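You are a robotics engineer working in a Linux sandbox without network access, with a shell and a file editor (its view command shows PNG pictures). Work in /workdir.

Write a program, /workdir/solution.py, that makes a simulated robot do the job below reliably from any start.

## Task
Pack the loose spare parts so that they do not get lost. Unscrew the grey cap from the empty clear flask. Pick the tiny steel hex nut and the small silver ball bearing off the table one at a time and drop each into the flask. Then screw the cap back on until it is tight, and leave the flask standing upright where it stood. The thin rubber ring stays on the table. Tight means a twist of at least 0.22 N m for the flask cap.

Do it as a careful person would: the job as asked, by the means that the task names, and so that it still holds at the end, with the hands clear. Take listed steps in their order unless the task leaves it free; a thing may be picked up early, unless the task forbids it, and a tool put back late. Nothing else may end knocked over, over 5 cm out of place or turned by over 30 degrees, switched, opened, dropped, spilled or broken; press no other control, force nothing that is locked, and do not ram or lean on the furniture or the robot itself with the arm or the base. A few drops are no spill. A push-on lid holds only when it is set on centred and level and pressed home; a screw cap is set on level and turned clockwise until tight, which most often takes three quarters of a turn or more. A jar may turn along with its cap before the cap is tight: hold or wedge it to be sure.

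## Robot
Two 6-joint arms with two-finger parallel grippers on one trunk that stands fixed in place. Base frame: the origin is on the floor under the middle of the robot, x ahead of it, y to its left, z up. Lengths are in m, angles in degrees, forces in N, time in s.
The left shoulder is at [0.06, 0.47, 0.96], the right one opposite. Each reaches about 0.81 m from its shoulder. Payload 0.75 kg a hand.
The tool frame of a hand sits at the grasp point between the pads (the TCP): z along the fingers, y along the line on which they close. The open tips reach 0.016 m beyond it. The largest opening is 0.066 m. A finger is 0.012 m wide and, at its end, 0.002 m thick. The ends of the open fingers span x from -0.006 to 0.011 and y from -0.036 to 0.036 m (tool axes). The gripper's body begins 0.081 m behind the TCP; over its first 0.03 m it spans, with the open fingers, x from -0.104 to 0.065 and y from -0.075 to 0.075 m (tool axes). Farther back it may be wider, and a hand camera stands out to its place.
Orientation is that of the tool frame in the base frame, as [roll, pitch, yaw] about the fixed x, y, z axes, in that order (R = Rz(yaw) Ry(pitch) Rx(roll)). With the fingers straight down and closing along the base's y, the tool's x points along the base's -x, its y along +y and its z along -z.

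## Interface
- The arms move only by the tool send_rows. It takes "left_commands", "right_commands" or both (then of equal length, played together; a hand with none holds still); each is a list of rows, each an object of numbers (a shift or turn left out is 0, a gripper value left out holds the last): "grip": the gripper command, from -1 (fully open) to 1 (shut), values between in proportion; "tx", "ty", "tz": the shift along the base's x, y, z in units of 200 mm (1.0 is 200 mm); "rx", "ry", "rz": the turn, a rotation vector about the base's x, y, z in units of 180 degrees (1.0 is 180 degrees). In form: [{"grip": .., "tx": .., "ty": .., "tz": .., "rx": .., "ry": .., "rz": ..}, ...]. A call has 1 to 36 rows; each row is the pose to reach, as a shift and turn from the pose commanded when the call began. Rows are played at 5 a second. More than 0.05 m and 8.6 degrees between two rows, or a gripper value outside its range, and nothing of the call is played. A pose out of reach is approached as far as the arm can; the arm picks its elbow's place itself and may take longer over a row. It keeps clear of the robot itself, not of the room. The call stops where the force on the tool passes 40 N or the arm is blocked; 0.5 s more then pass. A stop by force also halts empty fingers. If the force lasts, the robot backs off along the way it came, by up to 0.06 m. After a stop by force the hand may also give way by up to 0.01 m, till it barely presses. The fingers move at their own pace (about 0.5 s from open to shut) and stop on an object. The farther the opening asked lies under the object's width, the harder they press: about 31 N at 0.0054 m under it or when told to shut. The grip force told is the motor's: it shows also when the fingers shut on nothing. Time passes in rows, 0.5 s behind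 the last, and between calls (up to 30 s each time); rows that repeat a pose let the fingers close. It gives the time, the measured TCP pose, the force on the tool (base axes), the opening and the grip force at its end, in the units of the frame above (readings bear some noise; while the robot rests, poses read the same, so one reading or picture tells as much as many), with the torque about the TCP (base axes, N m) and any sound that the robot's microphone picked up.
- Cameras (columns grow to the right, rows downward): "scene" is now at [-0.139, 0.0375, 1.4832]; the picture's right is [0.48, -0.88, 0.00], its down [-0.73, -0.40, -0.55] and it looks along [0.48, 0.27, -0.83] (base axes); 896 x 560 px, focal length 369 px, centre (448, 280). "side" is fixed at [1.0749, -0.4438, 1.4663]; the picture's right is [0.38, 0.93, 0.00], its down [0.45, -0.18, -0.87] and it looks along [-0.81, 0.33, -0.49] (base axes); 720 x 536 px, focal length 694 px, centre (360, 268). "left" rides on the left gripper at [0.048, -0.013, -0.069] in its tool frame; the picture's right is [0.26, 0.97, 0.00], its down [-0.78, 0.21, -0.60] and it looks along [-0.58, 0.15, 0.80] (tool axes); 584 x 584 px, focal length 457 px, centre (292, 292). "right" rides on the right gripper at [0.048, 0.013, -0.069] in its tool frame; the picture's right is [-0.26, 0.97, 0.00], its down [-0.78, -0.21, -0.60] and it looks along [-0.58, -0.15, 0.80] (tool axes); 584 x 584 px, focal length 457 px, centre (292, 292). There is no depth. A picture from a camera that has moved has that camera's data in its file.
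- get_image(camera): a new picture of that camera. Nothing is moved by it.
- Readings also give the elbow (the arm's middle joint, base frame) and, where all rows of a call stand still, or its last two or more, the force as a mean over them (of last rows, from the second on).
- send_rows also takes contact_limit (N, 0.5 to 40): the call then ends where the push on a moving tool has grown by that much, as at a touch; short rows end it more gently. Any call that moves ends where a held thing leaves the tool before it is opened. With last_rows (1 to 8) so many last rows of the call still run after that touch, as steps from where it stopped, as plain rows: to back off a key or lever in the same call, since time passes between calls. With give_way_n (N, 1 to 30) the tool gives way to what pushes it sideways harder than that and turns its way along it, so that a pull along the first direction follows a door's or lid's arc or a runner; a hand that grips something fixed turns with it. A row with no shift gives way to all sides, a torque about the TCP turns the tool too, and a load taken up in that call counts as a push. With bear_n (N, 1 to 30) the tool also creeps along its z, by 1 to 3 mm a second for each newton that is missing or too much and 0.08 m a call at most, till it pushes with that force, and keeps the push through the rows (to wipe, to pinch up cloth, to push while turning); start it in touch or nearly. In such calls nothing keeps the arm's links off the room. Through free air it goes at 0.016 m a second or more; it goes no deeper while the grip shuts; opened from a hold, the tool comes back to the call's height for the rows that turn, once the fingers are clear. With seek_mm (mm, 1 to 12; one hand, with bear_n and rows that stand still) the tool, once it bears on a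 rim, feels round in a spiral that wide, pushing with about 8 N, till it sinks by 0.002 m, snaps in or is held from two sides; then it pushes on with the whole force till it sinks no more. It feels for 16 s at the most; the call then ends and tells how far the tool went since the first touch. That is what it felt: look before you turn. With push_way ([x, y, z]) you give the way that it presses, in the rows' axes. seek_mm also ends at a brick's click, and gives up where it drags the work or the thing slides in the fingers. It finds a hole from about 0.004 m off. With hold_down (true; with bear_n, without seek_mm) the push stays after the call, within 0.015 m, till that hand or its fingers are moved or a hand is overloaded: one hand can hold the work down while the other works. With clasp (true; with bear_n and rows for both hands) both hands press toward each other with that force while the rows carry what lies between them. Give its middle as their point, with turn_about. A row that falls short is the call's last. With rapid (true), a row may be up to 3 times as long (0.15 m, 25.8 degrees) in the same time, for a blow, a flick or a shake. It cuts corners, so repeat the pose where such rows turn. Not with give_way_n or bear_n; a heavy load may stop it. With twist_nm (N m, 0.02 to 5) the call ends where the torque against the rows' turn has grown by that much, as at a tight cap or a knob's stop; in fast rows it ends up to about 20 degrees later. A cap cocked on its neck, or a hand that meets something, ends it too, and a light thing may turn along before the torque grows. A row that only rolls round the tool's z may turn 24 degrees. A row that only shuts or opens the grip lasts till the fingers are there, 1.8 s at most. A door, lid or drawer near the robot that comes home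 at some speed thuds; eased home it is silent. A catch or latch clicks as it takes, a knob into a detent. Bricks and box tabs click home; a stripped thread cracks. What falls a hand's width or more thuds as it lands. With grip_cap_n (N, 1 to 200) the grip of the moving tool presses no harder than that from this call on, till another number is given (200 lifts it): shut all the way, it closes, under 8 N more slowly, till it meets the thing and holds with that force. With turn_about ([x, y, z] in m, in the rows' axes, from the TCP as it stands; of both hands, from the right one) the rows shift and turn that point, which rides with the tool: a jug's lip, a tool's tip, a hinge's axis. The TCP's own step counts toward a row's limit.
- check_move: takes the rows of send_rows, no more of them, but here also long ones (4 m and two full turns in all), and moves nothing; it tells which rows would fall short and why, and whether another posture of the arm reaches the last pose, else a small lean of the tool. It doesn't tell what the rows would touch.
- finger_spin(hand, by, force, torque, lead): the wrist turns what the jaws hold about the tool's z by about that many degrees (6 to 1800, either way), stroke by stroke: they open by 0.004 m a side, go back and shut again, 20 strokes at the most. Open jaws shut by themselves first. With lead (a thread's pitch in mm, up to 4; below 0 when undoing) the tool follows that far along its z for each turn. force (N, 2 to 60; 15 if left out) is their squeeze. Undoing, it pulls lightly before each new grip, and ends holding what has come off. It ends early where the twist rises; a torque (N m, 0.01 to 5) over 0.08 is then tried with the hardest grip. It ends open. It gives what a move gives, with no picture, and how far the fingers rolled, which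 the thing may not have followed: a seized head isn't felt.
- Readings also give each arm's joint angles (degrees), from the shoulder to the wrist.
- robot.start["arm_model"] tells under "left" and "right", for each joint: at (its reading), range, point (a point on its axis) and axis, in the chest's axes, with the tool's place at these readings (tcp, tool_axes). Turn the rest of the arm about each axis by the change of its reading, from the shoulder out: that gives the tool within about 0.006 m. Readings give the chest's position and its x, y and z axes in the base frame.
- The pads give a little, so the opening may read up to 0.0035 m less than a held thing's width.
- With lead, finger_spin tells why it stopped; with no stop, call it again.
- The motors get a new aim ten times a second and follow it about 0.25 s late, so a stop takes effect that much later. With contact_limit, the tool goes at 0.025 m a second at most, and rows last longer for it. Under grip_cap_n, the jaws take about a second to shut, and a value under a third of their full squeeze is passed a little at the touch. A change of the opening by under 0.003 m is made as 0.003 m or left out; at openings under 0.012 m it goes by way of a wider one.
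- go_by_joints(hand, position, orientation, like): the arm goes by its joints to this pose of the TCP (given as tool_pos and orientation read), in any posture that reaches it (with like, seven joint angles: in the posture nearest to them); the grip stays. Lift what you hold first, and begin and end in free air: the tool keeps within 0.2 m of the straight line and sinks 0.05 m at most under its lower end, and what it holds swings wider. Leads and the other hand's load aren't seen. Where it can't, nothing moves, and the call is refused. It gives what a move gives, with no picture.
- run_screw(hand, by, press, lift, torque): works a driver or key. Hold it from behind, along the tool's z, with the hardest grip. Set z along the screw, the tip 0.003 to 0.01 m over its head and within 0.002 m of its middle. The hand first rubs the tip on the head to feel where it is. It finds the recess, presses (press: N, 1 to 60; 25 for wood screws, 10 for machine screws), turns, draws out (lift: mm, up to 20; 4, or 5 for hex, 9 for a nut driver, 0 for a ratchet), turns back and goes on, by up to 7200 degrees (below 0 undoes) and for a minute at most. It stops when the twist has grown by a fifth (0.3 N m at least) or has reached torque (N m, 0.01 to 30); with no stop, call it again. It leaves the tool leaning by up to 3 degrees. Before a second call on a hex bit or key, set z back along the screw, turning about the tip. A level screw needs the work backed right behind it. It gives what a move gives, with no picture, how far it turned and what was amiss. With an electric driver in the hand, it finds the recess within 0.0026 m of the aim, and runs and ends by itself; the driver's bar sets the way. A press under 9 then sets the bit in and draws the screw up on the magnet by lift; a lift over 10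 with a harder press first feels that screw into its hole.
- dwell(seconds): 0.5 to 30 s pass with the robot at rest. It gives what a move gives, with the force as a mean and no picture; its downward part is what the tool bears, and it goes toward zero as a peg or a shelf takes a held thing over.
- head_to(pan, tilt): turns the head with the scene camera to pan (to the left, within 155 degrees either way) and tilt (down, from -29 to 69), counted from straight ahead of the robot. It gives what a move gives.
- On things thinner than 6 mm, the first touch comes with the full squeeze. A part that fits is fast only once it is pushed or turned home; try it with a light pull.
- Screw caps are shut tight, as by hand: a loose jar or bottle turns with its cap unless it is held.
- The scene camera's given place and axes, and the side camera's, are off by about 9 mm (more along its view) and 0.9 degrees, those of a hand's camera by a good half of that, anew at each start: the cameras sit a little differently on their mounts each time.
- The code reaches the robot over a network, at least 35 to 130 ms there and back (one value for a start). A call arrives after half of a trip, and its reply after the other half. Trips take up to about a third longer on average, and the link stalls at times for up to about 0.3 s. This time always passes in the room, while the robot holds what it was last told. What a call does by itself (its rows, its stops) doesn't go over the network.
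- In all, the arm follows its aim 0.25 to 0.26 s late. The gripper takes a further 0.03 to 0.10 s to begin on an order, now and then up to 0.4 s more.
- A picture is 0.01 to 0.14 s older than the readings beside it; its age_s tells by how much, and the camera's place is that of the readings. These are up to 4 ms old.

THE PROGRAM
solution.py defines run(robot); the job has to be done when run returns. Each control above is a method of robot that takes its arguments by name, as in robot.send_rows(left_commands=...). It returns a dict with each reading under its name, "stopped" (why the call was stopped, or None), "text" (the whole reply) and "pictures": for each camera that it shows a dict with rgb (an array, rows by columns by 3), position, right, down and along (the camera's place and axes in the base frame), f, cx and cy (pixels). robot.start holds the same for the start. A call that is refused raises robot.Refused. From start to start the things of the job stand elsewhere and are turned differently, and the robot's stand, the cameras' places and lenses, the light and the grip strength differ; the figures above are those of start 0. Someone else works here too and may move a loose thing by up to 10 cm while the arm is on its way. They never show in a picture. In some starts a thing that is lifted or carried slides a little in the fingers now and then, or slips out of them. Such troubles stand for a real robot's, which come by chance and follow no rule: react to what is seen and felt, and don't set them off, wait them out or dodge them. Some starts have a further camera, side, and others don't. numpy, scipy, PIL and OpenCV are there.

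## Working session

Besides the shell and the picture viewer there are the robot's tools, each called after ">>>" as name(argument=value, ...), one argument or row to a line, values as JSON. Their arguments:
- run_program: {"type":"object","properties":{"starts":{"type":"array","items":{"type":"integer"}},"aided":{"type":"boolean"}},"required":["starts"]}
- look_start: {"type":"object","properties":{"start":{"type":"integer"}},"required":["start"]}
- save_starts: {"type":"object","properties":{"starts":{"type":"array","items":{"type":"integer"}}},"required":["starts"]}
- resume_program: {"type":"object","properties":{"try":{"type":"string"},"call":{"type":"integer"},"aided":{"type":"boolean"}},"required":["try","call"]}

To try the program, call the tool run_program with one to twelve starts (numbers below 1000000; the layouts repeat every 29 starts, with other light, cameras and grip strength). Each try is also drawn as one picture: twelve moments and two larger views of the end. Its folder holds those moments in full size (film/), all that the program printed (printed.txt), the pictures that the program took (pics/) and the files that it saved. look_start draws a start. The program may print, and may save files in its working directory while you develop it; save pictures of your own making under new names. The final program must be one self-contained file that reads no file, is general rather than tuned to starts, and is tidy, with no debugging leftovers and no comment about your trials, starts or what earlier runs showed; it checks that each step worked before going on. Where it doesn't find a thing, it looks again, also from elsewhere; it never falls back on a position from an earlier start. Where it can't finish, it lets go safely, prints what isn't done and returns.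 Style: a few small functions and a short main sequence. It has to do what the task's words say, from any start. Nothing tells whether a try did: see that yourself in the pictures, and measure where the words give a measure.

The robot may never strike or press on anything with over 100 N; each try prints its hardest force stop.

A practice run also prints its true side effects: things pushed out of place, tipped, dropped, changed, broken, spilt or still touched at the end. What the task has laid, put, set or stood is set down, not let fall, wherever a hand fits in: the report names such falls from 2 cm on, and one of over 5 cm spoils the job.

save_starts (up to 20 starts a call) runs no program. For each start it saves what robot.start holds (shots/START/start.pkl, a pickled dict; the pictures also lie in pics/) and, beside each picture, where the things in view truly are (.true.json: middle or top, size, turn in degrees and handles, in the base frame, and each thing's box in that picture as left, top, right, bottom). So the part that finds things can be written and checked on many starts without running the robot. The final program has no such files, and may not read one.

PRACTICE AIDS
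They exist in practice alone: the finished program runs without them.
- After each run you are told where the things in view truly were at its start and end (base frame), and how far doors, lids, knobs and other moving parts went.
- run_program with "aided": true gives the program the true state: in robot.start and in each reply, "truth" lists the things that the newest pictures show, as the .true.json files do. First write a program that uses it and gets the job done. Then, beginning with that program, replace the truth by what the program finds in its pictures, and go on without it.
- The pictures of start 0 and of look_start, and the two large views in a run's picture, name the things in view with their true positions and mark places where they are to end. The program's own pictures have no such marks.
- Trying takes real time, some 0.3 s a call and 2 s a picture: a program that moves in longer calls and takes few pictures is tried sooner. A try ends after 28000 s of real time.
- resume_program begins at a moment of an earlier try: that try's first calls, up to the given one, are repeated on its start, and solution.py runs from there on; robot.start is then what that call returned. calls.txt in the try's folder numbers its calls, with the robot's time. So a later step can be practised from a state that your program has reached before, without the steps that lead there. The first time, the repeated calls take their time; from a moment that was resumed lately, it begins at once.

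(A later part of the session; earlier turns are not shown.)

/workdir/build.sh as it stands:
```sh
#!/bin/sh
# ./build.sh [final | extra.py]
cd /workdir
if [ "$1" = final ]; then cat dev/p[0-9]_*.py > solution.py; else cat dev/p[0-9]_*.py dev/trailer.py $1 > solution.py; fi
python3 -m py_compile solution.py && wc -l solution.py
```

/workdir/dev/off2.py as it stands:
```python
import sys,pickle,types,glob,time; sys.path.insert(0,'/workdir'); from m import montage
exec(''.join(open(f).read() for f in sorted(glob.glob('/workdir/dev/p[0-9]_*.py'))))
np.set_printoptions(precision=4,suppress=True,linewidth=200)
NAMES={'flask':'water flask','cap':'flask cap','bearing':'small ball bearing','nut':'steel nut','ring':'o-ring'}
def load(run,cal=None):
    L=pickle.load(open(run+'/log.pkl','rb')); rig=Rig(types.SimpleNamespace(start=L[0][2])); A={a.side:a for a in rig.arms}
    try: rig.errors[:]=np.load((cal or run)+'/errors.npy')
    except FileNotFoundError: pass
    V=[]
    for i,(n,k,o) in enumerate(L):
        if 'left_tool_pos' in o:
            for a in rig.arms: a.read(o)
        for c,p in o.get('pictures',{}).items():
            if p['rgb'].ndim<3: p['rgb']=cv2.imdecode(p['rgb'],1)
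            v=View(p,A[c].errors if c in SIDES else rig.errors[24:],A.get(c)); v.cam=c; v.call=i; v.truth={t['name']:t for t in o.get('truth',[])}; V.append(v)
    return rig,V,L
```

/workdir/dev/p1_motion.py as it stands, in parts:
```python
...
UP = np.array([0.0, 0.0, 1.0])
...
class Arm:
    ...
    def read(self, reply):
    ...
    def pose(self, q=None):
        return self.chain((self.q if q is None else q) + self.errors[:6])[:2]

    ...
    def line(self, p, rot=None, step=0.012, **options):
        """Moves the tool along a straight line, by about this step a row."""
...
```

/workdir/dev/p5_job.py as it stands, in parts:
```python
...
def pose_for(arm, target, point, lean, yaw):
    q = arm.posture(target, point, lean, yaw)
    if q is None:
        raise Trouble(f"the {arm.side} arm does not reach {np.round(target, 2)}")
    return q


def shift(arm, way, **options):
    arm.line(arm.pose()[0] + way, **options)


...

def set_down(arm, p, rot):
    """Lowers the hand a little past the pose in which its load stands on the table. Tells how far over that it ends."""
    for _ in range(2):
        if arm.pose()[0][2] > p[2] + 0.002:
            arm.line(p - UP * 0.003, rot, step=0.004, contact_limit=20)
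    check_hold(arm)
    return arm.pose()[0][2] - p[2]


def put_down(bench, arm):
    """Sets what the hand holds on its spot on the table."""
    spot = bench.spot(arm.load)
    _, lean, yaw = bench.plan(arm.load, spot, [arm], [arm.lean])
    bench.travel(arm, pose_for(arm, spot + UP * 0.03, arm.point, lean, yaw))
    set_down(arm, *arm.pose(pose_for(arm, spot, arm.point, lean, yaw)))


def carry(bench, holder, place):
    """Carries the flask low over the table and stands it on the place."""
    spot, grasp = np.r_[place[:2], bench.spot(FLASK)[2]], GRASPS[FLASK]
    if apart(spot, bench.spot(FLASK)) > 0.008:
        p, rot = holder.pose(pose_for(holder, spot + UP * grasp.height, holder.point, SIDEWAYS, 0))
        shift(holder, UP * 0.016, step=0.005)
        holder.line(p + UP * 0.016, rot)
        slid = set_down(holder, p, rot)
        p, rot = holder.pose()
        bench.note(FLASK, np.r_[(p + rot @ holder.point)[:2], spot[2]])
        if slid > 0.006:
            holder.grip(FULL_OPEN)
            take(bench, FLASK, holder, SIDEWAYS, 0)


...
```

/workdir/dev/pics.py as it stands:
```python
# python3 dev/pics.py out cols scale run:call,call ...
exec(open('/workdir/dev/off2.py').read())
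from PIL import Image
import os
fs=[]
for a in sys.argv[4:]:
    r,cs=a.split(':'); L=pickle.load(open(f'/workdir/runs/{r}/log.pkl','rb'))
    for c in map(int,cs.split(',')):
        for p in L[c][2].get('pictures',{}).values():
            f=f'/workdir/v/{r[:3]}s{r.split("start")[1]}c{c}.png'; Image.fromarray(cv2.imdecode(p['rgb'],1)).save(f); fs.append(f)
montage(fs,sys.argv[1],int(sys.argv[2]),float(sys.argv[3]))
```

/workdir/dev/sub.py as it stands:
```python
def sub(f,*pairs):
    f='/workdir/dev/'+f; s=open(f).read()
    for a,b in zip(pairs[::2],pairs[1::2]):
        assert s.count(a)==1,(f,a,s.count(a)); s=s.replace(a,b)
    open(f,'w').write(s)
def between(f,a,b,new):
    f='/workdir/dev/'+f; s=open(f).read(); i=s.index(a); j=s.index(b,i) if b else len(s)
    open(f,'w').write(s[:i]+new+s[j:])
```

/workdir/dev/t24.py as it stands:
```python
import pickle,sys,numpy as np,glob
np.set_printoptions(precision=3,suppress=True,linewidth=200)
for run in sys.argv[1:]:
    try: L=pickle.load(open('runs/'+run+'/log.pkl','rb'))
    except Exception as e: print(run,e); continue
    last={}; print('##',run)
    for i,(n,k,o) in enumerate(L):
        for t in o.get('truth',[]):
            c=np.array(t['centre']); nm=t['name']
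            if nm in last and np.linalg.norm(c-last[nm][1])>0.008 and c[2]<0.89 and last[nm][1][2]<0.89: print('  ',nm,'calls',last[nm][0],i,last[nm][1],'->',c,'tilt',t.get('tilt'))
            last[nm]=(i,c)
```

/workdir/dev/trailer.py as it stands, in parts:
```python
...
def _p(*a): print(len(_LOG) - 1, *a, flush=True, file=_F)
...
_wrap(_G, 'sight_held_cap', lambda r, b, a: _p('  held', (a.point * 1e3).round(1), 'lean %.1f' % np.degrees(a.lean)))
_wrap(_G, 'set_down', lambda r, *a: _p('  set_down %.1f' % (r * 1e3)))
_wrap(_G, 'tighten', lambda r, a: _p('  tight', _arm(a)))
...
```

View /workdir/runs/021_start23/film.png

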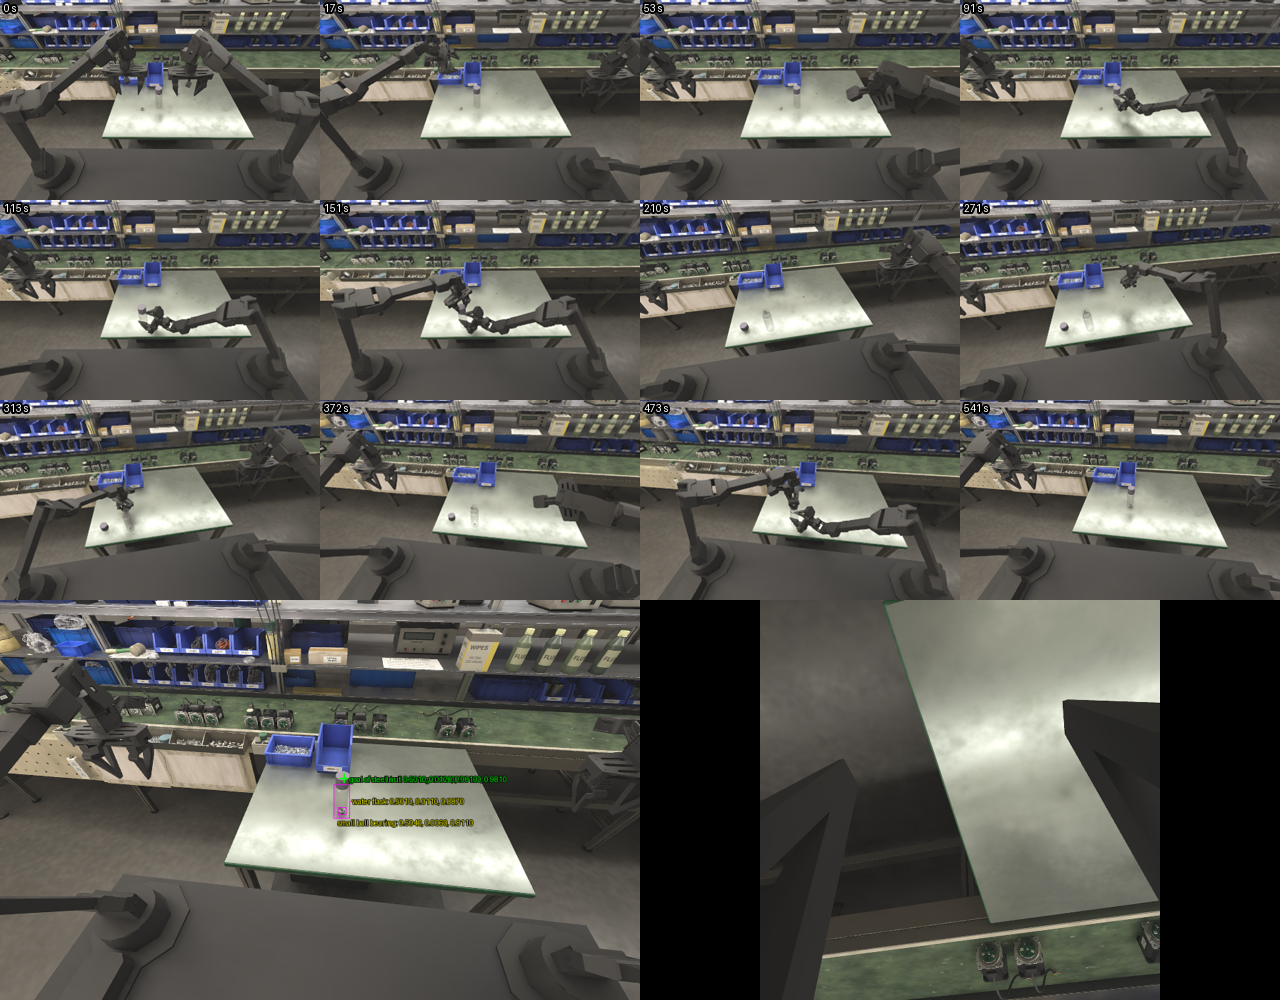

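```bash
cd /workdir; cat > dev/t26.py <<'E'
import pickle,sys,numpy as np
run,a,b=sys.argv[1],int(sys.argv[2]),int(sys.argv[3]); names=sys.argv[4:]
L=pickle.load(open('runs/'+run+'/log.pkl','rb')); txt=open('runs/'+run+'/log.txt').read().split('\n')
for i in range(a,b+1):
    for l in txt:
        if l.split(' ')[0]==str(i): print(l[:130])
    T=[(t['centre'],t['tilt']) for t in L[i][2].get('truth',[]) if any(n in t['name'] for n in names)]
    if T and L[i][0]=='send_rows': print('     truth',T)
E
python3 dev/t26.py 021_start17 46 62 'water flask'; echo; python3 dev/t26.py 021_start23 49 54 'water flask'; echo;  python3 dev/t26.py 021_start25 49 55 'water flask'; echo;  python3 dev/t26.py 021_start20 47 56 'water flask'
```

```text
46   settle [-0.3 -0.4  0.3]
     truth [([0.41, -0.027, 0.887], 0)]
47   line [-2.6 -0.7 -0.1] l [ 0.4118 -0.0338  0.8901] w 0.0660 F [-9.5 12.1  5.1] tw -0.02 q7 6
     truth [([0.41, -0.027, 0.887], 0)]
48   grip 0.051 l [ 0.4121 -0.0344  0.8896] w 0.0510 F [-8.1 10.6  5.9] tw -0.06 q7 6
     truth [([0.41, -0.027, 0.887], 0)]
49   grip 0.045 l [ 0.4126 -0.0345  0.8891] w 0.0450 F [-6.1  8.3  7.1] tw -0.03 q7 6
     truth [([0.408, -0.028, 0.887], 0)]
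50   grip 0.000 l [ 0.4127 -0.0347  0.8892] w 0.0438 F [-6.5  7.9  3.8] tw 0.04 q7 6
50 ==carry left 
     truth [([0.408, -0.028, 0.887], 0)]
51   line [-0.1  0.1 -2.9] l [ 0.4127 -0.0346  0.9023] w 0.0438 F [  8.4 -12.  -12.3] tw -0.03 q7 6
     truth [([0.408, -0.028, 0.9], 0)]
52   line [ 0.   0.4 -0.1] l [ 0.3403 -0.0952  0.905 ] w 0.0442 F [-6.7 14.4  3.8] tw -0.02 q7 5
     truth [([0.337, -0.09, 0.887], 1)]
53   line [ 1.8 -3.1 18.9] l [ 0.3421 -0.0988  0.9051] w 0.0439 F [-6.2 12.4 14.1] tw 0.10 q7 5
     truth [([0.339, -0.094, 0.887], 1)]
54   line [ 1.9 -3.3 18.9] l [ 0.3422 -0.099   0.9051] w 0.0439 F [-5.6  9.8 18. ] tw 0.23 q7 5
54   set_down 15.9
     truth [([0.339, -0.094, 0.887], 1)]
55   grip 0.066 l [ 0.3397 -0.0941  0.8727] w 0.0659 F [ 0.7 -1.5  4.2] tw -0.06 q7 5
     truth [([0.338, -0.093, 0.887], 0)]
     truth [([0.338, -0.093, 0.887], 0)]
57   pin l flask [ 0.3419 -0.0999  0.8007] 0.52 off [ 3.9 -6.9  0.7] tilt 0
58   line [ -0.4   0.2 -17.9] l [ 0.3175 -0.0514  0.8815] w 0.0659 F [-5.4 12.6  6. ] tw 0.06 q7 5
     truth [([0.338, -0.093, 0.887], 0)]
59   pin l flask [ 0.3409 -0.0981  0.7998] 0.51 off [ 2.9 -5.1 -0.2] tilt 0
     truth [([0.338, -0.093, 0.887], 0)]
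61   settle [-0.7 -0.7 -0.1]
     truth [([0.338, -0.093, 0.887], 0)]
62   line [ 0.9  0.4 -1. ] l [ 0.342  -0.098   0.8889] w 0.0659 F [-8.  14.1  5. ] tw 0.03 q7 5
     truth [([0.338, -0.093, 0.887], 0)]

49   grip 0.000 r [0.5009 0.0217 0.8887] w 0.0447 F [-7.  -7.7  4.7] tw 0.01 q7 2
49 ==carry right 
     truth [([0.502, 0.016, 0.887], 0)]
50   line [ 0.5 -0.2 -1.7] r [0.5014 0.0216 0.903 ] w 0.0447 F [ 10.9  12.3 -11.2] tw -0.03 q7 2
     truth [([0.502, 0.016, 0.887], 0)]
51   line [-0.5 -0.5 -0.1] r [0.3401 0.0958 0.9047] w 0.0447 F [ 7.9 14.6 -9.1] tw -0.05 q7 2
     truth [([0.342, 0.093, 0.887], 0)]
52   STOP stopped in row 6 (right hand): the force on the tool changed by as much as was asked; the commanded pose now lies on the
52   line [-0.   3.3 19.2] r [0.3406 0.0996 0.9049] w 0.0445 F [-0.4  0.6 -0.8] tw 0.00 q7 2
     truth [([0.343, 0.096, 0.887], 1)]
53   line [-0.2  3.4 19.1] r [0.3404 0.0997 0.9048] w 0.0445 F [-2.3 -3.2 14.7] tw 0.18 q7 2
53   set_down 16.1
     truth [([0.343, 0.096, 0.887], 0)]
54   grip 0.066 r [0.3392 0.0961 0.8808] w 0.0655 F [1.2 1.9 3. ] tw 0.09 q7 2
     truth [([0.343, 0.095, 0.887], 0)]

49   grip 0.045 l [0.4884 0.1632 0.8944] w 0.0454 F [-3.7  4.   7. ] tw -0.00 q7 1
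     truth [([0.495, 0.163, 0.887], 0)]
50   grip 0.000 l [0.4886 0.1631 0.8945] w 0.0446 F [-4.9  3.   6.3] tw 0.05 q7 2
50 ==carry left 
     truth [([0.495, 0.162, 0.887], 0)]
51   line [-0.  -0.1 -1.7] l [0.4886 0.163  0.9087] w 0.0450 F [  8.1  -7.7 -14.4] tw -0.01 q7 1
     truth [([0.496, 0.162, 0.89], 1)]
52   line [-1.9 -0.1 -1.6] l [ 0.3388 -0.0963  0.9089] w 0.0450 F [-6.7 11.5  4.6] tw -0.07 q7 2
     truth [([0.344, -0.096, 0.892], 0)]
53   line [ 0.5 -2.8 12.4] l [ 0.3411 -0.099   0.9039] w 0.0450 F [-4.5 10.6 10.2] tw 0.05 q7 1
     truth [([0.346, -0.099, 0.887], 0)]
54   line [ 0.7 -2.8 12.4] l [ 0.3413 -0.0991  0.9038] w 0.0450 F [ 1.  -5.  13.1] tw -0.00 q7 2
54   set_down 9.4
     truth [([0.346, -0.099, 0.887], 0)]
55   grip 0.066 l [ 0.3413 -0.0991  0.904 ] w 0.0659 F [-1.1  0.7 -0.3] tw 0.00 q7 2
     truth [([0.346, -0.099, 0.887], 0)]

47   line [-3.  -1.6  0.9] l [ 0.5166 -0.1139  0.8908] w 0.0660 F [-17.   20.1   6.4] tw -0.05 q7 -2
     truth [([0.515, -0.11, 0.887], 0)]
48   grip 0.051 l [ 0.5179 -0.113   0.8892] w 0.0512 F [-14.   14.4   5. ] tw -0.13 q7 -3
     truth [([0.515, -0.11, 0.887], 0)]
49   STOP stopped in row 3 (left hand): the held thing left the tool; the commanded pose is now the measured one
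49 !! TROUBLE the left arm was stopped in row 3 (left hand): the held thing left the tool; the commanded pose is now the measured 
     truth [([0.513, -0.112, 0.887], 1)]
50   grip 0.045 l [ 0.5179 -0.1131  0.8893] w 0.0449 F [-0.2 -1.5 -1. ] tw -0.12 q7 -3
     truth [([0.513, -0.112, 0.887], 1)]
51   grip 0.000 l [ 0.5179 -0.113   0.8892] w 0.0449 F [ 0.3 -2.3  0.4] tw -0.08 q7 -3
51 ==carry left 
     truth [([0.513, -0.111, 0.887], 1)]
52   line [ -0.5   1.3 -11.7] l [ 0.5174 -0.1117  0.8934] w 0.0449 F [ 18.7 -20.7 -12.8] tw 0.10 q7 -3
     truth [([0.512, -0.11, 0.892], 1)]
53   line [0.  0.  1.6] l [ 0.395  -0.1399  0.9068] w 0.0449 F [ 13.1 -20.8 -10.8] tw 0.05 q7 -3
     truth [([0.39, -0.139, 0.905], 1)]
54   STOP stopped in row 3 (left hand): the force on the tool changed by as much as was asked; the commanded pose now lies on the 
54   line [-1.1 -0.1 15.9] l [ 0.3938 -0.1401  0.9021] w 0.0449 F [-0.9  1.4 -2.5] tw 0.03 q7 -4
     truth [([0.389, -0.139, 0.9], 1)]
55   STOP stopped in row 2 (left hand): the force on the tool changed by as much as was asked; the commanded pose now lies on the 
55   line [-1.3  0.   6.7] l [ 0.3937 -0.1399  0.8929] w 0.0449 F [ 0.2 -0.5 -3.4] tw -0.01 q7 -3
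55   set_down 3.7
     truth [([0.389, -0.139, 0.891], 1)]
     truth [([0.389, -0.139, 0.892], 1)]
```

```bash
cd /workdir; python3 dev/t26.py 021_start16 74 86 'nut'; echo; python3 dev/t26.py 021_start25 110 119 'bearing'; echo;  python3 dev/t26.py 021_start23 156 166 'bearing'
```

```text
74 ==pack nut
74 plan nut right [30. 60.]
     truth [([0.432, -0.116, 0.802], 0)]
     truth [([0.432, -0.116, 0.802], 0)]
76   pin r nut [ 0.4309 -0.1159  0.8004] 0.65 off [-1.1  0.1  0.4] tilt 0
76   askew 15
76 !! TROUBLE no hand has room for the nut at [ 0.43 -0.12  0.8 ]
77   line [ 0.9 -0.2 -1.5] r [ 0.4349 -0.1284  0.8354] w 0.0297 F [-12.4  -8.5   3.8] tw -0.01 q7 -97
     truth [([0.432, -0.116, 0.802], 0)]
78   pin r nut [ 0.4305 -0.1158  0.8003] 0.57 off [-1.5  0.2  0.3] tilt 0
78   settle [ 1.4 -0.2 -1.4]
79   line [ 2.7 -2.9  4.1] r [ 0.4332 -0.119   0.8193] w 0.0308 F [-14.2 -17.   12.9] tw -0.02 q7 -97
     truth [([0.432, -0.116, 0.802], 0)]
80   grip 0.014 r [ 0.4325 -0.1179  0.8194] w 0.0149 F [-13.6 -15.5  14.1] tw 0.10 q7 -97
     truth [([0.432, -0.116, 0.802], 0)]
81   STOP stopped in row 1 (right hand): the force on the tool passed its limit at 40 N (the readings are from after the stop); th
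81 !! TROUBLE the right arm was stopped in row 1 (right hand): the force on the tool passed its limit at 40 N (the readings are fr
     truth [([0.434, -0.114, 0.803], 1)]
82   grip 0.008 r [ 0.4332 -0.1164  0.8194] w 0.0100 F [2.8 2.  0.3] tw 0.05 q7 -97
     truth [([0.434, -0.114, 0.803], 0)]
83   grip 0.000 r [ 0.4316 -0.1168  0.8198] w 0.0097 F [1.  1.7 0.8] tw 0.01 q7 -97
     truth [([0.432, -0.115, 0.803], 0)]
84   line [-1.9 -2.1 -2.8] r [ 0.4337 -0.136   0.8473] w 0.0097 F [13.4  9.2 -6.9] tw 0.01 q7 -96
84 plan nut right [0. 0.]
     truth [([0.434, -0.134, 0.831], 1)]
     truth [([0.338, -0.099, 1.047], 46)]
86   pin r flask [ 0.3402 -0.0978  0.7973] 0.83 off [-0.8  1.2 -2.7] tilt 0

110   pin l bearing [0.338  0.2078 0.7995] 0.70 off [-6.  -0.2 -0.5] tilt 0
111   line [ 0.9  0.3 -2. ] l [0.3428 0.2044 0.8385] w 0.0480 F [ 2.1 -1.9  6.6] tw 0.02 q7 2
     truth [([0.344, 0.208, 0.804], 0)]
112   pin l bearing [0.338  0.208  0.7989] 0.62 off [-6.   0.  -1.1] tilt 0
112   settle [ 0.8  0.1 -1.4]
113   line [0.2 0.5 1.6] l [0.3423 0.2048 0.8165] w 0.0478 F [-0.3 -2.  25.3] tw -0.08 q7 2
     truth [([0.344, 0.208, 0.804], 0)]
114   grip 0.031 l [0.345  0.2079 0.8166] w 0.0342 F [-0.5  6.4 23. ] tw -0.06 q7 2
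     truth [([0.345, 0.209, 0.804], 0)]
115   STOP stopped in row 1 (left hand): the force on the tool passed its limit at 40 N (the readings are from after the stop); th
115 !! TROUBLE the left arm was stopped in row 1 (left hand): the force on the tool passed its limit at 40 N (the readings are fro
     truth [([0.347, 0.211, 0.804], 0)]
116   grip 0.025 l [0.3451 0.2081 0.817 ] w 0.0272 F [ 3.8 -4.1  2.9] tw 0.00 q7 2
     truth [([0.347, 0.212, 0.804], 0)]
117   grip 0.000 l [0.3452 0.2081 0.817 ] w 0.0269 F [ 3.8 -3.1  2.6] tw 0.02 q7 2
     truth [([0.347, 0.212, 0.804], 0)]
118   line [-1.2  0.5 -2.7] l [0.3436 0.2087 0.8492] w 0.0269 F [-0.4  0.1 -9.1] tw 0.06 q7 2
118 plan bearing left [40.  0.]
     truth [([0.346, 0.212, 0.836], 0)]
     truth [([0.315, -0.034, 1.026], 39)]

156   pin l bearing [0.4742 0.136  0.7985] 0.71 off [-3.8  3.  -1.5] tilt 0
157   line [ 1.3  0.  -4.7] l [0.4798 0.1326 0.8348] w 0.0475 F [ 6.3 -4.9  5.6] tw 0.06 q7 -1
     truth [([0.478, 0.133, 0.804], 0)]
158   pin l bearing [0.4746 0.136  0.796 ] 0.65 off [-3.4  3.  -4. ] tilt 0
158   settle [ 0.9  0.1 -2.2]
159   line [-0.8  1.3  0.2] l [0.4781 0.1339 0.8122] w 0.0475 F [ 8.4 -5.5 20.8] tw 0.11 q7 -1
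     truth [([0.478, 0.133, 0.804], 0)]
160   grip 0.031 l [0.4792 0.1337 0.8124] w 0.0320 F [ 7.4 -5.4 20.8] tw 0.03 q7 -1
     truth [([0.478, 0.133, 0.804], 0)]
161   grip 0.025 l [0.4793 0.1337 0.8125] w 0.0270 F [-8.4  8.4 14.7] tw -0.00 q7 -1
     truth [([0.479, 0.134, 0.804], 0)]
162   grip 0.000 l [0.4794 0.1336 0.8125] w 0.0265 F [-7.4  6.9 13.8] tw 0.03 q7 -1
     truth [([0.479, 0.134, 0.804], 0)]
163   STOP stopped in row 6 (left hand): the held thing left the tool; the commanded pose is now the measured one
163 !! TROUBLE the left arm was stopped in row 6 (left hand): the held thing left the tool; the commanded pose is now the measured
163 ==recover
163 ==withdraw left
     truth [([0.477, 0.135, 0.804], 0)]
164   grip 0.048 l [0.477  0.1348 0.8339] w 0.0480 F [-2.9  2.8 -1.7] tw 0.02 q7 -1
     truth [([0.477, 0.135, 0.804], 0)]
165   line [-2.4  1.5 -5.1] l [0.4752 0.1359 0.8688] w 0.0480 F [-3.5  2.5 -9.9] tw -0.00 q7 -1
     truth [([0.477, 0.135, 0.804], 0)]
166 ==withdraw right
     truth [([0.477, 0.135, 0.804], 0)]
```

```bash
cd /workdir; python3 - <<'E'
exec(open('dev/sub.py').read())
sub('p5_job.py','def set_down(arm, p, rot):','def set_down(arm, p, rot, **limits):','arm.line(p - UP * 0.003, rot, step=0.004, contact_limit=20)','arm.line(p - UP * 0.003, rot, step=0.004, **limits)',
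'set_down(arm, *arm.pose(pose_for(arm, spot, arm.point, lean, yaw)))','set_down(arm, *arm.pose(pose_for(arm, spot, arm.point, lean, yaw)), contact_limit=20)',
'''        if slid > 0.006:
            holder.grip''','''        if slid > 0.006:
            shift(holder, UP * slid / 2)   # takes the pressure off before the fingers open
            holder.grip''')
sub('trailer.py',"lambda r, *a: _p('  set_down","lambda r, *a, **k: _p('  set_down")
E
./build.sh; grep -h " held \[" runs/021*/log.txt | awk '{printf "%s ", $0; if (NR%2==0) print ""}' | sed 's/  */ /g'
cat > sum.sh <<'E'
#!/bin/sh
for r in runs/$1_start*; do printf "%s: " ${r#runs/}; grep -E "TROUBLE|change |STOP|  tight|set_down|Error|Traceback" $r/log.txt | grep -vE "torque grew|as was asked|STOP" | sed 's/the commanded pose.*//; s/(the readings.*//; s/tight.*tw/tw/; s/ q7.*//; s/!! TROUBLE/!!/; s/set_down/sd/; s/change/ch/; s/was stopped in//; s/the force on the tool passed its limit at//' | cut -c1-110 | tr '\n' ';' | sed 's/  */ /g'; echo; done
E
chmod +x sum.sh
python3 - <<'E'
import json,glob,numpy as np
def seg(p,a,b):
    t=np.clip((p-a)@(b-a)/((b-a)@(b-a)),0,1); return np.linalg.norm(p-a-t*(b-a))
import pickle
for r in sorted(glob.glob('/workdir/runs/021*')+glob.glob('/workdir/runs/019*')):
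    S=pickle.load(open(r+'/states.pkl','rb'))[0]; a=S[45]['spots']; b=S[62]['spots']['flask']
    print(r[-7:],{k:round(seg(v[:2],a['flask'][:2],b[:2]),3) for k,v in a.items() if k not in('flask','cap')})
E
```

```text
1034 solution.py
192 held [-1.3 -0.2 22.1] lean -0.2 195 held [-1. -0.3 22.2] lean -0.2 
145 held [ 0.4 -0.4 25.4] lean 0.9 148 held [ 0.1 -0.4 25.4] lean 1.1 
142 held [-1.7 -0.2 21.9] lean -0.6 145 held [-1.6 0.1 22.2] lean -0.6 
146 held [-0.9 -0.2 20.8] lean 0.1 149 held [-0.5 -0.6 20.8] lean -0.1 
146 held [-1.6 -1. 21.8] lean 0.4 149 held [-1.6 -1. 21.6] lean 0.3 
198 held [-1.2 -0.7 25.5] lean 1.2 201 held [-0.9 -0.5 25.4] lean 2.1 
187 held [-0.8 -0.2 22.6] lean 0.4 190 held [-0.9 -0.2 22.5] lean 0.8 
198 held [-2.5 -0.7 22.7] lean 0.5 201 held [-2.5 -0.8 22.9] lean 0.1 
250 held [ 0.6 -0.3 25.9] lean -0.9 253 held [ 0.3 -0.3 26.1] lean -1.0 
189 held [-1.4 -0.3 22.6] lean 0.2 192 held [-1.7 -0.1 22.6] lean -0.6 
151 held [ 0.2 -1.3 23.4] lean 0.7 154 held [-0.1 -1.5 22.9] lean 0.6 
155 held [ 3. -0.4 25.1] lean 1.7 158 held [ 3.3 -0.3 24.3] lean 1.5 
start10 {'bearing': np.float64(0.079), 'nut': np.float64(0.078), 'ring': np.float64(0.207)}
start19 {'bearing': np.float64(0.156), 'nut': np.float64(0.198), 'ring': np.float64(0.28)}
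_start2 {'bearing': np.float64(0.119), 'nut': np.float64(0.185), 'ring': np.float64(0.271)}
start21 {'bearing': np.float64(0.082), 'nut': np.float64(0.164), 'ring': np.float64(0.226)}
_start5 {'bearing': np.float64(0.077), 'nut': np.float64(0.106), 'ring': np.float64(0.205)}
_start7 {'bearing': np.float64(0.157), 'nut': np.float64(0.11), 'ring': np.float64(0.207)}
start11 {'bearing': np.float64(0.152), 'ring': np.float64(0.268), 'nut': np.float64(0.112)}
start12 {'bearing': np.float64(0.099), 'ring': np.float64(0.232), 'nut': np.float64(0.189)}
start14 {'bearing': np.float64(0.116), 'ring': np.float64(0.305), 'nut': np.float64(0.202)}
start15 {'bearing': np.float64(0.159), 'ring': np.float64(0.289), 'nut': np.float64(0.27)}
start16 {'bearing': np.float64(0.092), 'ring': np.float64(0.25), 'nut': np.float64(0.094)}
start17 {'bearing': np.float64(0.249), 'ring': np.float64(0.266), 'nut': np.float64(0.131)}
start18 {'bearing': np.float64(0.148), 'ring': np.float64(0.37), 'nut': np.float64(0.263)}
start20 {'bearing': np.float64(0.178), 'ring': np.float64(0.198), 'nut': np.float64(0.13)}
start23 {'bearing': np.float64(0.095), 'ring': np.float64(0.28), 'nut': np.float64(0.201)}
start24 {'bearing': np.float64(0.071), 'ring': np.float64(0.271), 'nut': np.float64(0.254)}
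start25 {'bearing': np.float64(0.152), 'ring': np.float64(0.222), 'nut': np.float64(0.229)}
_start8 {'bearing': np.float64(0.112), 'ring': np.float64(0.339), 'nut': np.float64(0.203)}
```

>>> run_program(
  starts=[26,27,28,29,30,32,33,35,38,42,50,51],
  aided=true,
)

```text
start 26: the program ran to its end; ended at 371 s after 198 calls; force stops 0; side effects: none; picture: runs/022_start26/film.png
truly, at the start (base frame, m): water flask middle [0.495, -0.039, 0.887], turned 71.0 degrees; small ball bearing middle [0.38, 0.103, 0.804], turned -78.0 degrees; steel nut middle [0.564, -0.165, 0.802], turned -160.0 degrees; flask cap middle [0.495, -0.039, 0.959], turned 71.0 degrees
truly, at the end (base frame, m): water flask middle [0.488, -0.034, 0.887], turned 69.0 degrees; small ball bearing middle [0.482, -0.034, 0.812], turned -36.0 degrees; steel nut middle [0.489, -0.032, 0.806], turned -124.0 degrees
The job is done.

start 27: the program ran to its end; ended at 513 s after 291 calls; force stops 0; side effects: none; picture: runs/022_start27/film.png
truly, at the start (base frame, m): water flask middle [0.345, -0.059, 0.887], turned -75.0 degrees; small ball bearing middle [0.298, 0.024, 0.804], turned 138.0 degrees; steel nut middle [0.455, -0.206, 0.802], turned -42.0 degrees; flask cap middle [0.345, -0.059, 0.959], turned -75.0 degrees
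truly, at the end (base frame, m): water flask middle [0.341, -0.052, 0.887], turned -72.0 degrees; small ball bearing middle [0.337, -0.049, 0.811], turned -171.0 degrees
the flask is not where it was; looking again
the flask is not where it was; looking again
The job is done.

start 28: the program ran to its end; ended at 384 s after 198 calls; force stops 0; side effects: none; picture: runs/022_start28/film.png
truly, at the start (base frame, m): water flask middle [0.428, -0.012, 0.887], turned -148.0 degrees; small ball bearing middle [0.484, 0.138, 0.804], turned -47.0 degrees; steel nut middle [0.521, -0.094, 0.802], turned -13.0 degrees; flask cap middle [0.428, -0.012, 0.959], turned -148.0 degrees
truly, at the end (base frame, m): water flask middle [0.426, -0.01, 0.887], turned -148.0 degrees; small ball bearing middle [0.429, -0.006, 0.808], turned -12.0 degrees; steel nut middle [0.416, -0.02, 0.806], turned -40.0 degrees
The job is done.

start 29: the program ran to its end; ended at 435 s after 229 calls; force stops 0; side effects: none; picture: runs/022_start29/film.png
truly, at the start (base frame, m): water flask middle [0.466, 0.112, 0.887], turned -174.0 degrees; small ball bearing middle [0.399, 0.247, 0.804], turned -53.0 degrees; steel nut middle [0.592, 0.061, 0.802], turned 111.0 degrees; flask cap middle [0.466, 0.112, 0.959], turned -174.0 degrees
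truly, at the end (base frame, m): water flask middle [0.467, 0.109, 0.887], turned -175.0 degrees; small ball bearing middle [0.464, 0.113, 0.811], turned -64.0 degrees; steel nut middle [0.453, 0.112, 0.806], turned 21.0 degrees; flask cap middle [0.467, 0.109, 0.96], turned -118.0 degrees; o-ring middle [0.58, -0.081, 0.801], turned -90.0 degrees
the nut is not where it was; looking again
The job is done.

start 30: the program ran to its end; ended at 358 s after 192 calls; force stops 0; side effects: none; picture: runs/022_start30/film.png
truly, at the start (base frame, m): water flask middle [0.361, -0.082, 0.887], turned -31.0 degrees; small ball bearing middle [0.439, 0.104, 0.804], turned -131.0 degrees; steel nut middle [0.474, -0.184, 0.802], turned -97.0 degrees; flask cap middle [0.361, -0.082, 0.959], turned -31.0 degrees
truly, at the end (base frame, m): water flask middle [0.359, -0.076, 0.887], turned -25.0 degrees; small ball bearing middle [0.364, -0.08, 0.818], turned -86.0 degrees; steel nut middle [0.372, -0.082, 0.809], turned -94.0 degrees; flask cap middle [0.359, -0.076, 0.96], turned 25.0 degrees
The job is done.

start 32: the program ran to its end; ended at 385 s after 197 calls; force stops 0; side effects: none; picture: runs/022_start32/film.png
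truly, at the start (base frame, m): water flask middle [0.305, 0.009, 0.887], turned 33.0 degrees; small ball bearing middle [0.321, 0.111, 0.804], turned -81.0 degrees; steel nut middle [0.419, -0.213, 0.802], turned 40.0 degrees; flask cap middle [0.305, 0.009, 0.959], turned 33.0 degrees; o-ring middle [0.486, -0.25, 0.801], turned -90.0 degrees
truly, at the end (base frame, m): water flask middle [0.307, 0.007, 0.887], turned 34.0 degrees; small ball bearing middle [0.309, 0.013, 0.812], turned 31.0 degrees; steel nut middle [0.317, 0.009, 0.806], turned 51.0 degrees
The job is done.

start 33: the program ran to its end; ended at 446 s after 236 calls; force stops 1, the hardest at 40 N; side effects: none; picture: runs/022_start33/film.png
truly, at the start (base frame, m): water flask middle [0.263, 0.017, 0.887], turned 155.0 degrees; small ball bearing middle [0.278, 0.235, 0.804], turned 87.0 degrees; steel nut middle [0.35, -0.153, 0.802], turned -85.0 degrees; flask cap middle [0.263, 0.017, 0.959], turned 155.0 degrees
truly, at the end (base frame, m): water flask middle [0.262, 0.015, 0.887], turned 155.0 degrees; small ball bearing middle [0.259, 0.011, 0.81], turned 78.0 degrees; steel nut middle [0.272, 0.025, 0.806], turned 32.0 degrees
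the nut is not where it was; looking again
The job is done.

start 35: the program ran to its end; ended at 352 s after 182 calls; force stops 0; side effects: none; picture: runs/022_start35/film.png
truly, at the start (base frame, m): water flask middle [0.421, 0.093, 0.887], turned 176.0 degrees; small ball bearing middle [0.456, 0.207, 0.804], turned 90.0 degrees; steel nut middle [0.511, -0.067, 0.802], turned -60.0 degrees; flask cap middle [0.421, 0.093, 0.959], turned 176.0 degrees
truly, at the end (base frame, m): water flask middle [0.419, 0.086, 0.887], turned -173.0 degrees; small ball bearing middle [0.413, 0.085, 0.808], turned 69.0 degrees; steel nut middle [0.432, 0.088, 0.806], turned -77.0 degrees; flask cap middle [0.419, 0.086, 0.96], turned -134.0 degrees
The job is done.

start 38: the program ran to its end; ended at 468 s after 239 calls; force stops 0; side effects: none; picture: runs/022_start38/film.png
truly, at the start (base frame, m): water flask middle [0.287, 0.209, 0.887], turned 4.0 degrees; small ball bearing middle [0.37, 0.299, 0.804], turned -10.0 degrees; steel nut middle [0.458, -0.042, 0.802], turned -35.0 degrees; flask cap middle [0.287, 0.209, 0.959], turned 4.0 degrees
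truly, at the end (base frame, m): water flask middle [0.288, 0.211, 0.887], turned 7.0 degrees; small ball bearing middle [0.286, 0.205, 0.811], turned -27.0 degrees; steel nut middle [0.288, 0.217, 0.806], turned 119.0 degrees; flask cap middle [0.288, 0.211, 0.96], turned 36.0 degrees
truly, parts that move: second fan switch turns from -9 (shut) to 9 (open) degrees: -9 at the start, -9 to -9 on the way, -9 at the end; second belt advance button slides from 0 (shut) to 5 (open) mm: -0 at the start, -0 to -0 on the way, -0 at the end
the nut is not where it was; looking again
The job is done.

start 42: the program ran to its end; ended at 340 s after 180 calls; force stops 0; side effects: none; picture: runs/022_start42/film.png
truly, at the start (base frame, m): water flask middle [0.265, -0.089, 0.887], turned -106.0 degrees; small ball bearing middle [0.245, 0.017, 0.804], turned -169.0 degrees; steel nut middle [0.294, -0.206, 0.802], turned -83.0 degrees; flask cap middle [0.265, -0.089, 0.959], turned -106.0 degrees; o-ring middle [0.466, -0.3, 0.801], turned -90.0 degrees
truly, at the end (base frame, m): water flask middle [0.264, -0.087, 0.887], turned -105.0 degrees; small ball bearing middle [0.265, -0.093, 0.818], turned -96.0 degrees; flask cap middle [0.264, -0.087, 0.96], turned -52.0 degrees; o-ring middle [0.466, -0.3, 0.801], turned -90.0 degrees
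The job is done.

start 50: the program ran to its end; ended at 438 s after 232 calls; force stops 0; side effects: none; picture: runs/022_start50/film.png
truly, at the start (base frame, m): water flask middle [0.468, 0.218, 0.887], turned 92.0 degrees; small ball bearing middle [0.393, 0.247, 0.804], turned 93.0 degrees; steel nut middle [0.569, -0.063, 0.802], turned -114.0 degrees; flask cap middle [0.468, 0.218, 0.959], turned 92.0 degrees
truly, at the end (base frame, m): water flask middle [0.466, 0.219, 0.887], turned 92.0 degrees; small ball bearing middle [0.464, 0.221, 0.808], turned 87.0 degrees; steel nut middle [0.457, 0.205, 0.809], turned -34.0 degrees; flask cap middle [0.466, 0.219, 0.96], turned 149.0 degrees
the bearing is not where it was; looking again
The job is done.

start 51: the program ran to its end; ended at 400 s after 206 calls; force stops 0; side effects: none; picture: runs/022_start51/film.png
truly, at the start (base frame, m): water flask middle [0.521, 0.021, 0.887], turned 97.0 degrees; small ball bearing middle [0.525, 0.117, 0.804], turned -31.0 degrees; steel nut middle [0.551, -0.283, 0.802], turned -94.0 degrees; flask cap middle [0.521, 0.021, 0.959], turned 97.0 degrees
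truly, at the end (base frame, m): water flask middle [0.518, 0.018, 0.887], turned 102.0 degrees; small ball bearing middle [0.514, 0.017, 0.818], turned 149.0 degrees; steel nut middle [0.533, 0.009, 0.809], turned -121.0 degrees
The job is done.
```

```bash
cd /workdir; ./sum.sh 022; python3 dev/t24.py 022_start27 | grep -E "flask" | cut -c1-150; grep -nE "TROUBLE|pin . flask|search flask" runs/022_start27/log.txt | cut -c1-120
```

```text
022_start26: 48 !! the left arm row 5 (left hand): the held thing left the tool; ;53 sd -1.0;75 sd -0.6;103 ch 0.575;126 ch 0.700;138 sd -0.1;188 tw -0.46;194 sd -0.5;
022_start27: 42 !! the flask is not where it was;84 !! the flask is not where it was;138 sd 15.8;177 sd 2.5;203 ch 0.473;226 ch 0.814;281 tw -0.43;287 sd -3.3;
022_start28: 47 !! the left arm row 5 (left hand): the held thing left the tool; ;52 sd 0.4;69 sd 1.7;99 ch 0.344;121 ch 0.793;174 tw -0.46;181 sd 13.1;
022_start29: 51 sd -0.1;67 sd -1.9;77 !! the nut is not where it was;140 ch 0.489;165 ch 0.882;219 tw -0.47;225 sd -5.1;
022_start30: 54 sd 0.2;73 sd 0.2;100 ch 0.604;128 ch 0.989;182 tw -0.50;188 sd -0.9;
022_start32: 48 !! the left arm row 4 (left hand): the held thing left the tool; ;53 sd 0.1;72 sd 1.7;100 ch 0.430;124 ch 0.597;173 tw -0.47;180 sd 10.9;
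022_start33: 53 sd 0.2;70 sd -1.3;80 !! the nut is not where it was;141 ch 0.576;148 !! the left arm row 1 (left hand): 40 N ;162 ch 0.811;226 tw -0.46;232 sd -3.5;
022_start35: 52 sd -0.1;73 sd 13.5;99 ch 0.542;122 ch 0.741;172 tw -0.45;178 sd -0.6;
022_start38: 51 sd 0.0;68 sd 8.8;78 !! the nut is not where it was;142 ch 0.568;165 ch 0.746;215 tw -0.54;222 sd 19.7;233 !! the right arm row 3 (right hand): the held thing left the tool; ;
022_start42: 53 sd -0.3;71 sd 0.4;96 ch 0.434;118 ch 0.937;170 tw -0.48;176 sd -0.4;
022_start50: 52 sd -0.8;73 sd -1.2;100 ch 0.779;105 !! the bearing is not where it was;166 ch 0.755;222 tw -0.50;228 sd -3.3;
022_start51: 51 sd -0.0;71 sd -0.4;100 ch 0.588;125 ch 0.698;183 tw -0.48;190 sd 10.6;
   water flask calls 135 136 [ 0.346 -0.064  0.887] -> [ 0.35  -0.117  0.887] tilt 1
   flask cap calls 175 176 [ 0.385 -0.353  0.844] -> [ 0.385 -0.351  0.818] tilt 0
   flask cap calls 245 246 [ 0.386 -0.351  0.818] -> [ 0.385 -0.352  0.848] tilt 0
12:42   pin l flask [ 0.2889 -0.1216  0.7983] 0.00 off [-56.1 -62.6  -1.7] tilt 0
13:42 !! TROUBLE the flask is not where it was
25:84   pin l flask [ 0.2901 -0.1228  0.7984] 0.00 off [-54.9 -63.8  -1.6] tilt 0
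26:84 !! TROUBLE the flask is not where it was
38:126   pin l flask [ 0.3519 -0.0574  0.7974] 0.41 off [ 6.9  1.6 -2.6] tilt 0
40:128   pin l flask [ 0.3479 -0.0519  0.7972] 0.55 off [ 2.9  7.1 -2.8] tilt 0
54:142   pin l flask [ 0.3529 -0.1128  0.7991] 0.54 off [ 4.9  4.2 -0.9] tilt 0
56:144   pin l flask [ 0.3537 -0.1139  0.798 ] 0.57 off [ 5.7  3.1 -2. ] tilt 0
100:195   pin r flask [ 0.3557 -0.115   0.795 ] 0.83 off [ 6.7  2.  -5. ] tilt 0
102:198   pin r flask [ 0.3559 -0.115   0.7946] 0.83 off [ 6.9  2.  -5.4] tilt 0
121:218   pin l flask [ 0.3542 -0.1147  0.7959] 0.81 off [ 5.2  2.3 -4.1] tilt 0
123:221   pin l flask [ 0.354  -0.1139  0.7969] 0.65 off [ 5.   3.1 -3.1] tilt 0
132:229   pin l flask [ 0.3552 -0.1148  0.7966] 0.49 off [ 6.2  2.2 -3.4] tilt 0
134:231   pin l flask [ 0.3546 -0.1139  0.7965] 0.56 off [ 5.6  3.1 -3.5] tilt 0
155:249   pin r flask [ 0.3566 -0.1155  0.7953] 0.46 off [ 5.6  1.5 -4.7] tilt 0
160:252   pin r flask [ 0.3565 -0.1157  0.7952] 0.38 off [ 5.5  1.3 -4.8] tilt 0
197:290   pin l flask [ 0.3459 -0.0483  0.7995] 0.53 off [ 4.9  3.7 -0.5] tilt 0
```

```bash
cd /workdir; python3 dev/pics.py v/a.png 3 0.8 022_start27:42,84,126; sed -n 1,14p runs/022_start27/log.txt | cut -c1-140; sed -n '/==close_flask/,/  tight/p' runs/022_start33/log.txt | cut -c1-125 | grep -vE "pin|grip" | head -70
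```

```text
0 ==recover
0 ==withdraw left
1   grip 0.066 l [0.3005 0.4702 1.1577] w 0.0660 F [0.4 0.8 0.7] tw 0.03 q7 0
2 ==withdraw right
3   grip 0.066 r [ 0.304  -0.1826  1.1601] w 0.0660 F [2.3 2.5 3.2] tw -0.05 q7 50
40 search cap [ 0.3496 -0.0564  0.941 ] 0.73 off [ 4.6  2.6 -0. ] tilt 0
40 search bearing [0.3016 0.0264 0.8   ] 0.69 off [3.6 2.4 0. ] tilt 0
40 search ring [ 0.5848 -0.27    0.8   ] 0.56 off [4.8 4.  0. ] tilt 0
40 search nut [ 0.4588 -0.204   0.8   ] 0.27 off [3.8 2.  0. ] tilt 0
40 ==open_flask
40 station left [ 0.35  -0.105  0.8  ]
42   pin l flask [ 0.2889 -0.1216  0.7983] 0.00 off [-56.1 -62.6  -1.7] tilt 0
42 !! TROUBLE the flask is not where it was
42 ==recover
163 ==close_flask
163 station right [0.295 0.07  0.8  ]
166   line [-0.1  1.2 -5.3] r [0.2752 0.0206 0.8893] w 0.0660 F [ -3.4 -10.8   4.3] tw -0.09 q7 -3
169   settle [-0.   1.   0.9]
170   line [-1.  -1.3 -3.4] r [0.2964 0.0682 0.8833] w 0.0660 F [ -6.3 -12.2   6.5] tw 0.00 q7 -3
173 ==carry right 
173 plan cap left [0. 0.]
176   line [ 1.8 -0.8  0.2] l [0.4286 0.1882 0.8595] w 0.0657 F [ 3.4 -1.1  6.1] tw 0.04 q7 -0
182   settle [ 1.4  0.1 -0.1]
183   line [-0.9  1.4 -3.3] l [0.4258 0.1905 0.818 ] w 0.0657 F [ 4.7 -1.8  6.1] tw 0.01 q7 -0
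188   settle [-0.1 -0.5  1.3]
192   line [-2.2  1.7 -2.9] l [0.4246 0.1887 0.8518] w 0.0425 F [-1.1  0.  -9.8] tw -0.00 q7 0
194   held [ 0.5  0.7 26.8] lean 1.6
196   line [-0.5 -0.5  2.6] l [0.2966 0.0715 1.0159] w 0.0425 F [ 1.4 -2.8  6.9] tw -0.01 q7 160
197   held [ 1.   0.7 26.8] lean 1.7
199   line [2.2 0.1 0.2] l [0.2993 0.0725 1.0024] w 0.0425 F [ 1.3 -3.1  6.4] tw 0.02 q7 160
205   settle [-0.7  0.9 -0.7]
206   line [ 0.1 -0.1 -0. ] l [0.2973 0.0723 0.9881] w 0.0425 F [ 1.3 -3.3  6.4] tw -0.06 q7 160
207   line [ 0.6 -0.   0.8] l [0.2977 0.0724 0.968 ] w 0.0425 F [  6.7 -10.2  16.6] tw 0.01 q7 160
209   line [-0.3  0.5 -3.4] l [0.2975 0.0728 1.0006] w 0.0660 F [-1.   0.5 -8.6] tw -0.01 q7 160
212   line [ 0.5 -0.7 -2.2] l [0.2976 0.0721 1.0016] w 0.0660 F [ 2.  -5.2  6.5] tw -0.05 q7 160
214   settle [ 0.4 -0.5 -1.4]
215   line [-0.3  0.4  0.1] l [0.2967 0.073  0.9663] w 0.0660 F [ 1.  -2.9  7.6] tw -0.01 q7 160
215   settle [-0.3  0.4  0.1]
219   line [ 0.2 -0.1  2.8] l [0.2971 0.0735 0.9622] w 0.0425 F [-0.4  1.3  9.7] tw 0.05 q7 160
220   roll False l [0.2978 0.0734 0.9616] w 0.0425 F [ 0.6 -0.5  8.8] tw -0.07 q7 109
221   roll False l [0.2979 0.0726 0.9613] w 0.0425 F [-4.1  5.1  4.4] tw -0.10 q7 57
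222   roll False l [0.2967 0.0715 0.9608] w 0.0425 F [-1.9  1.3  3.7] tw -0.07 q7 6
223   roll False l [0.2958 0.071  0.96  ] w 0.0425 F [-3.9  5.9  1.4] tw -0.07 q7 -46
224   roll False l [0.2953 0.0715 0.9597] w 0.0425 F [-2.7  1.6  4.7] tw -0.36 q7 -96
225   roll False l [0.2953 0.0717 0.9597] w 0.0425 F [-0.6 -2.8  7. ] tw -0.35 q7 -99
226   roll False l [0.2953 0.0717 0.9596] w 0.0425 F [-0.6 -0.7  5.8] tw -0.46 q7 -102
226   tight l [0.2953 0.0717 0.9596] w 0.0425 F [-0.6 -0.7  5.8] tw -0.46 q7 -102
```

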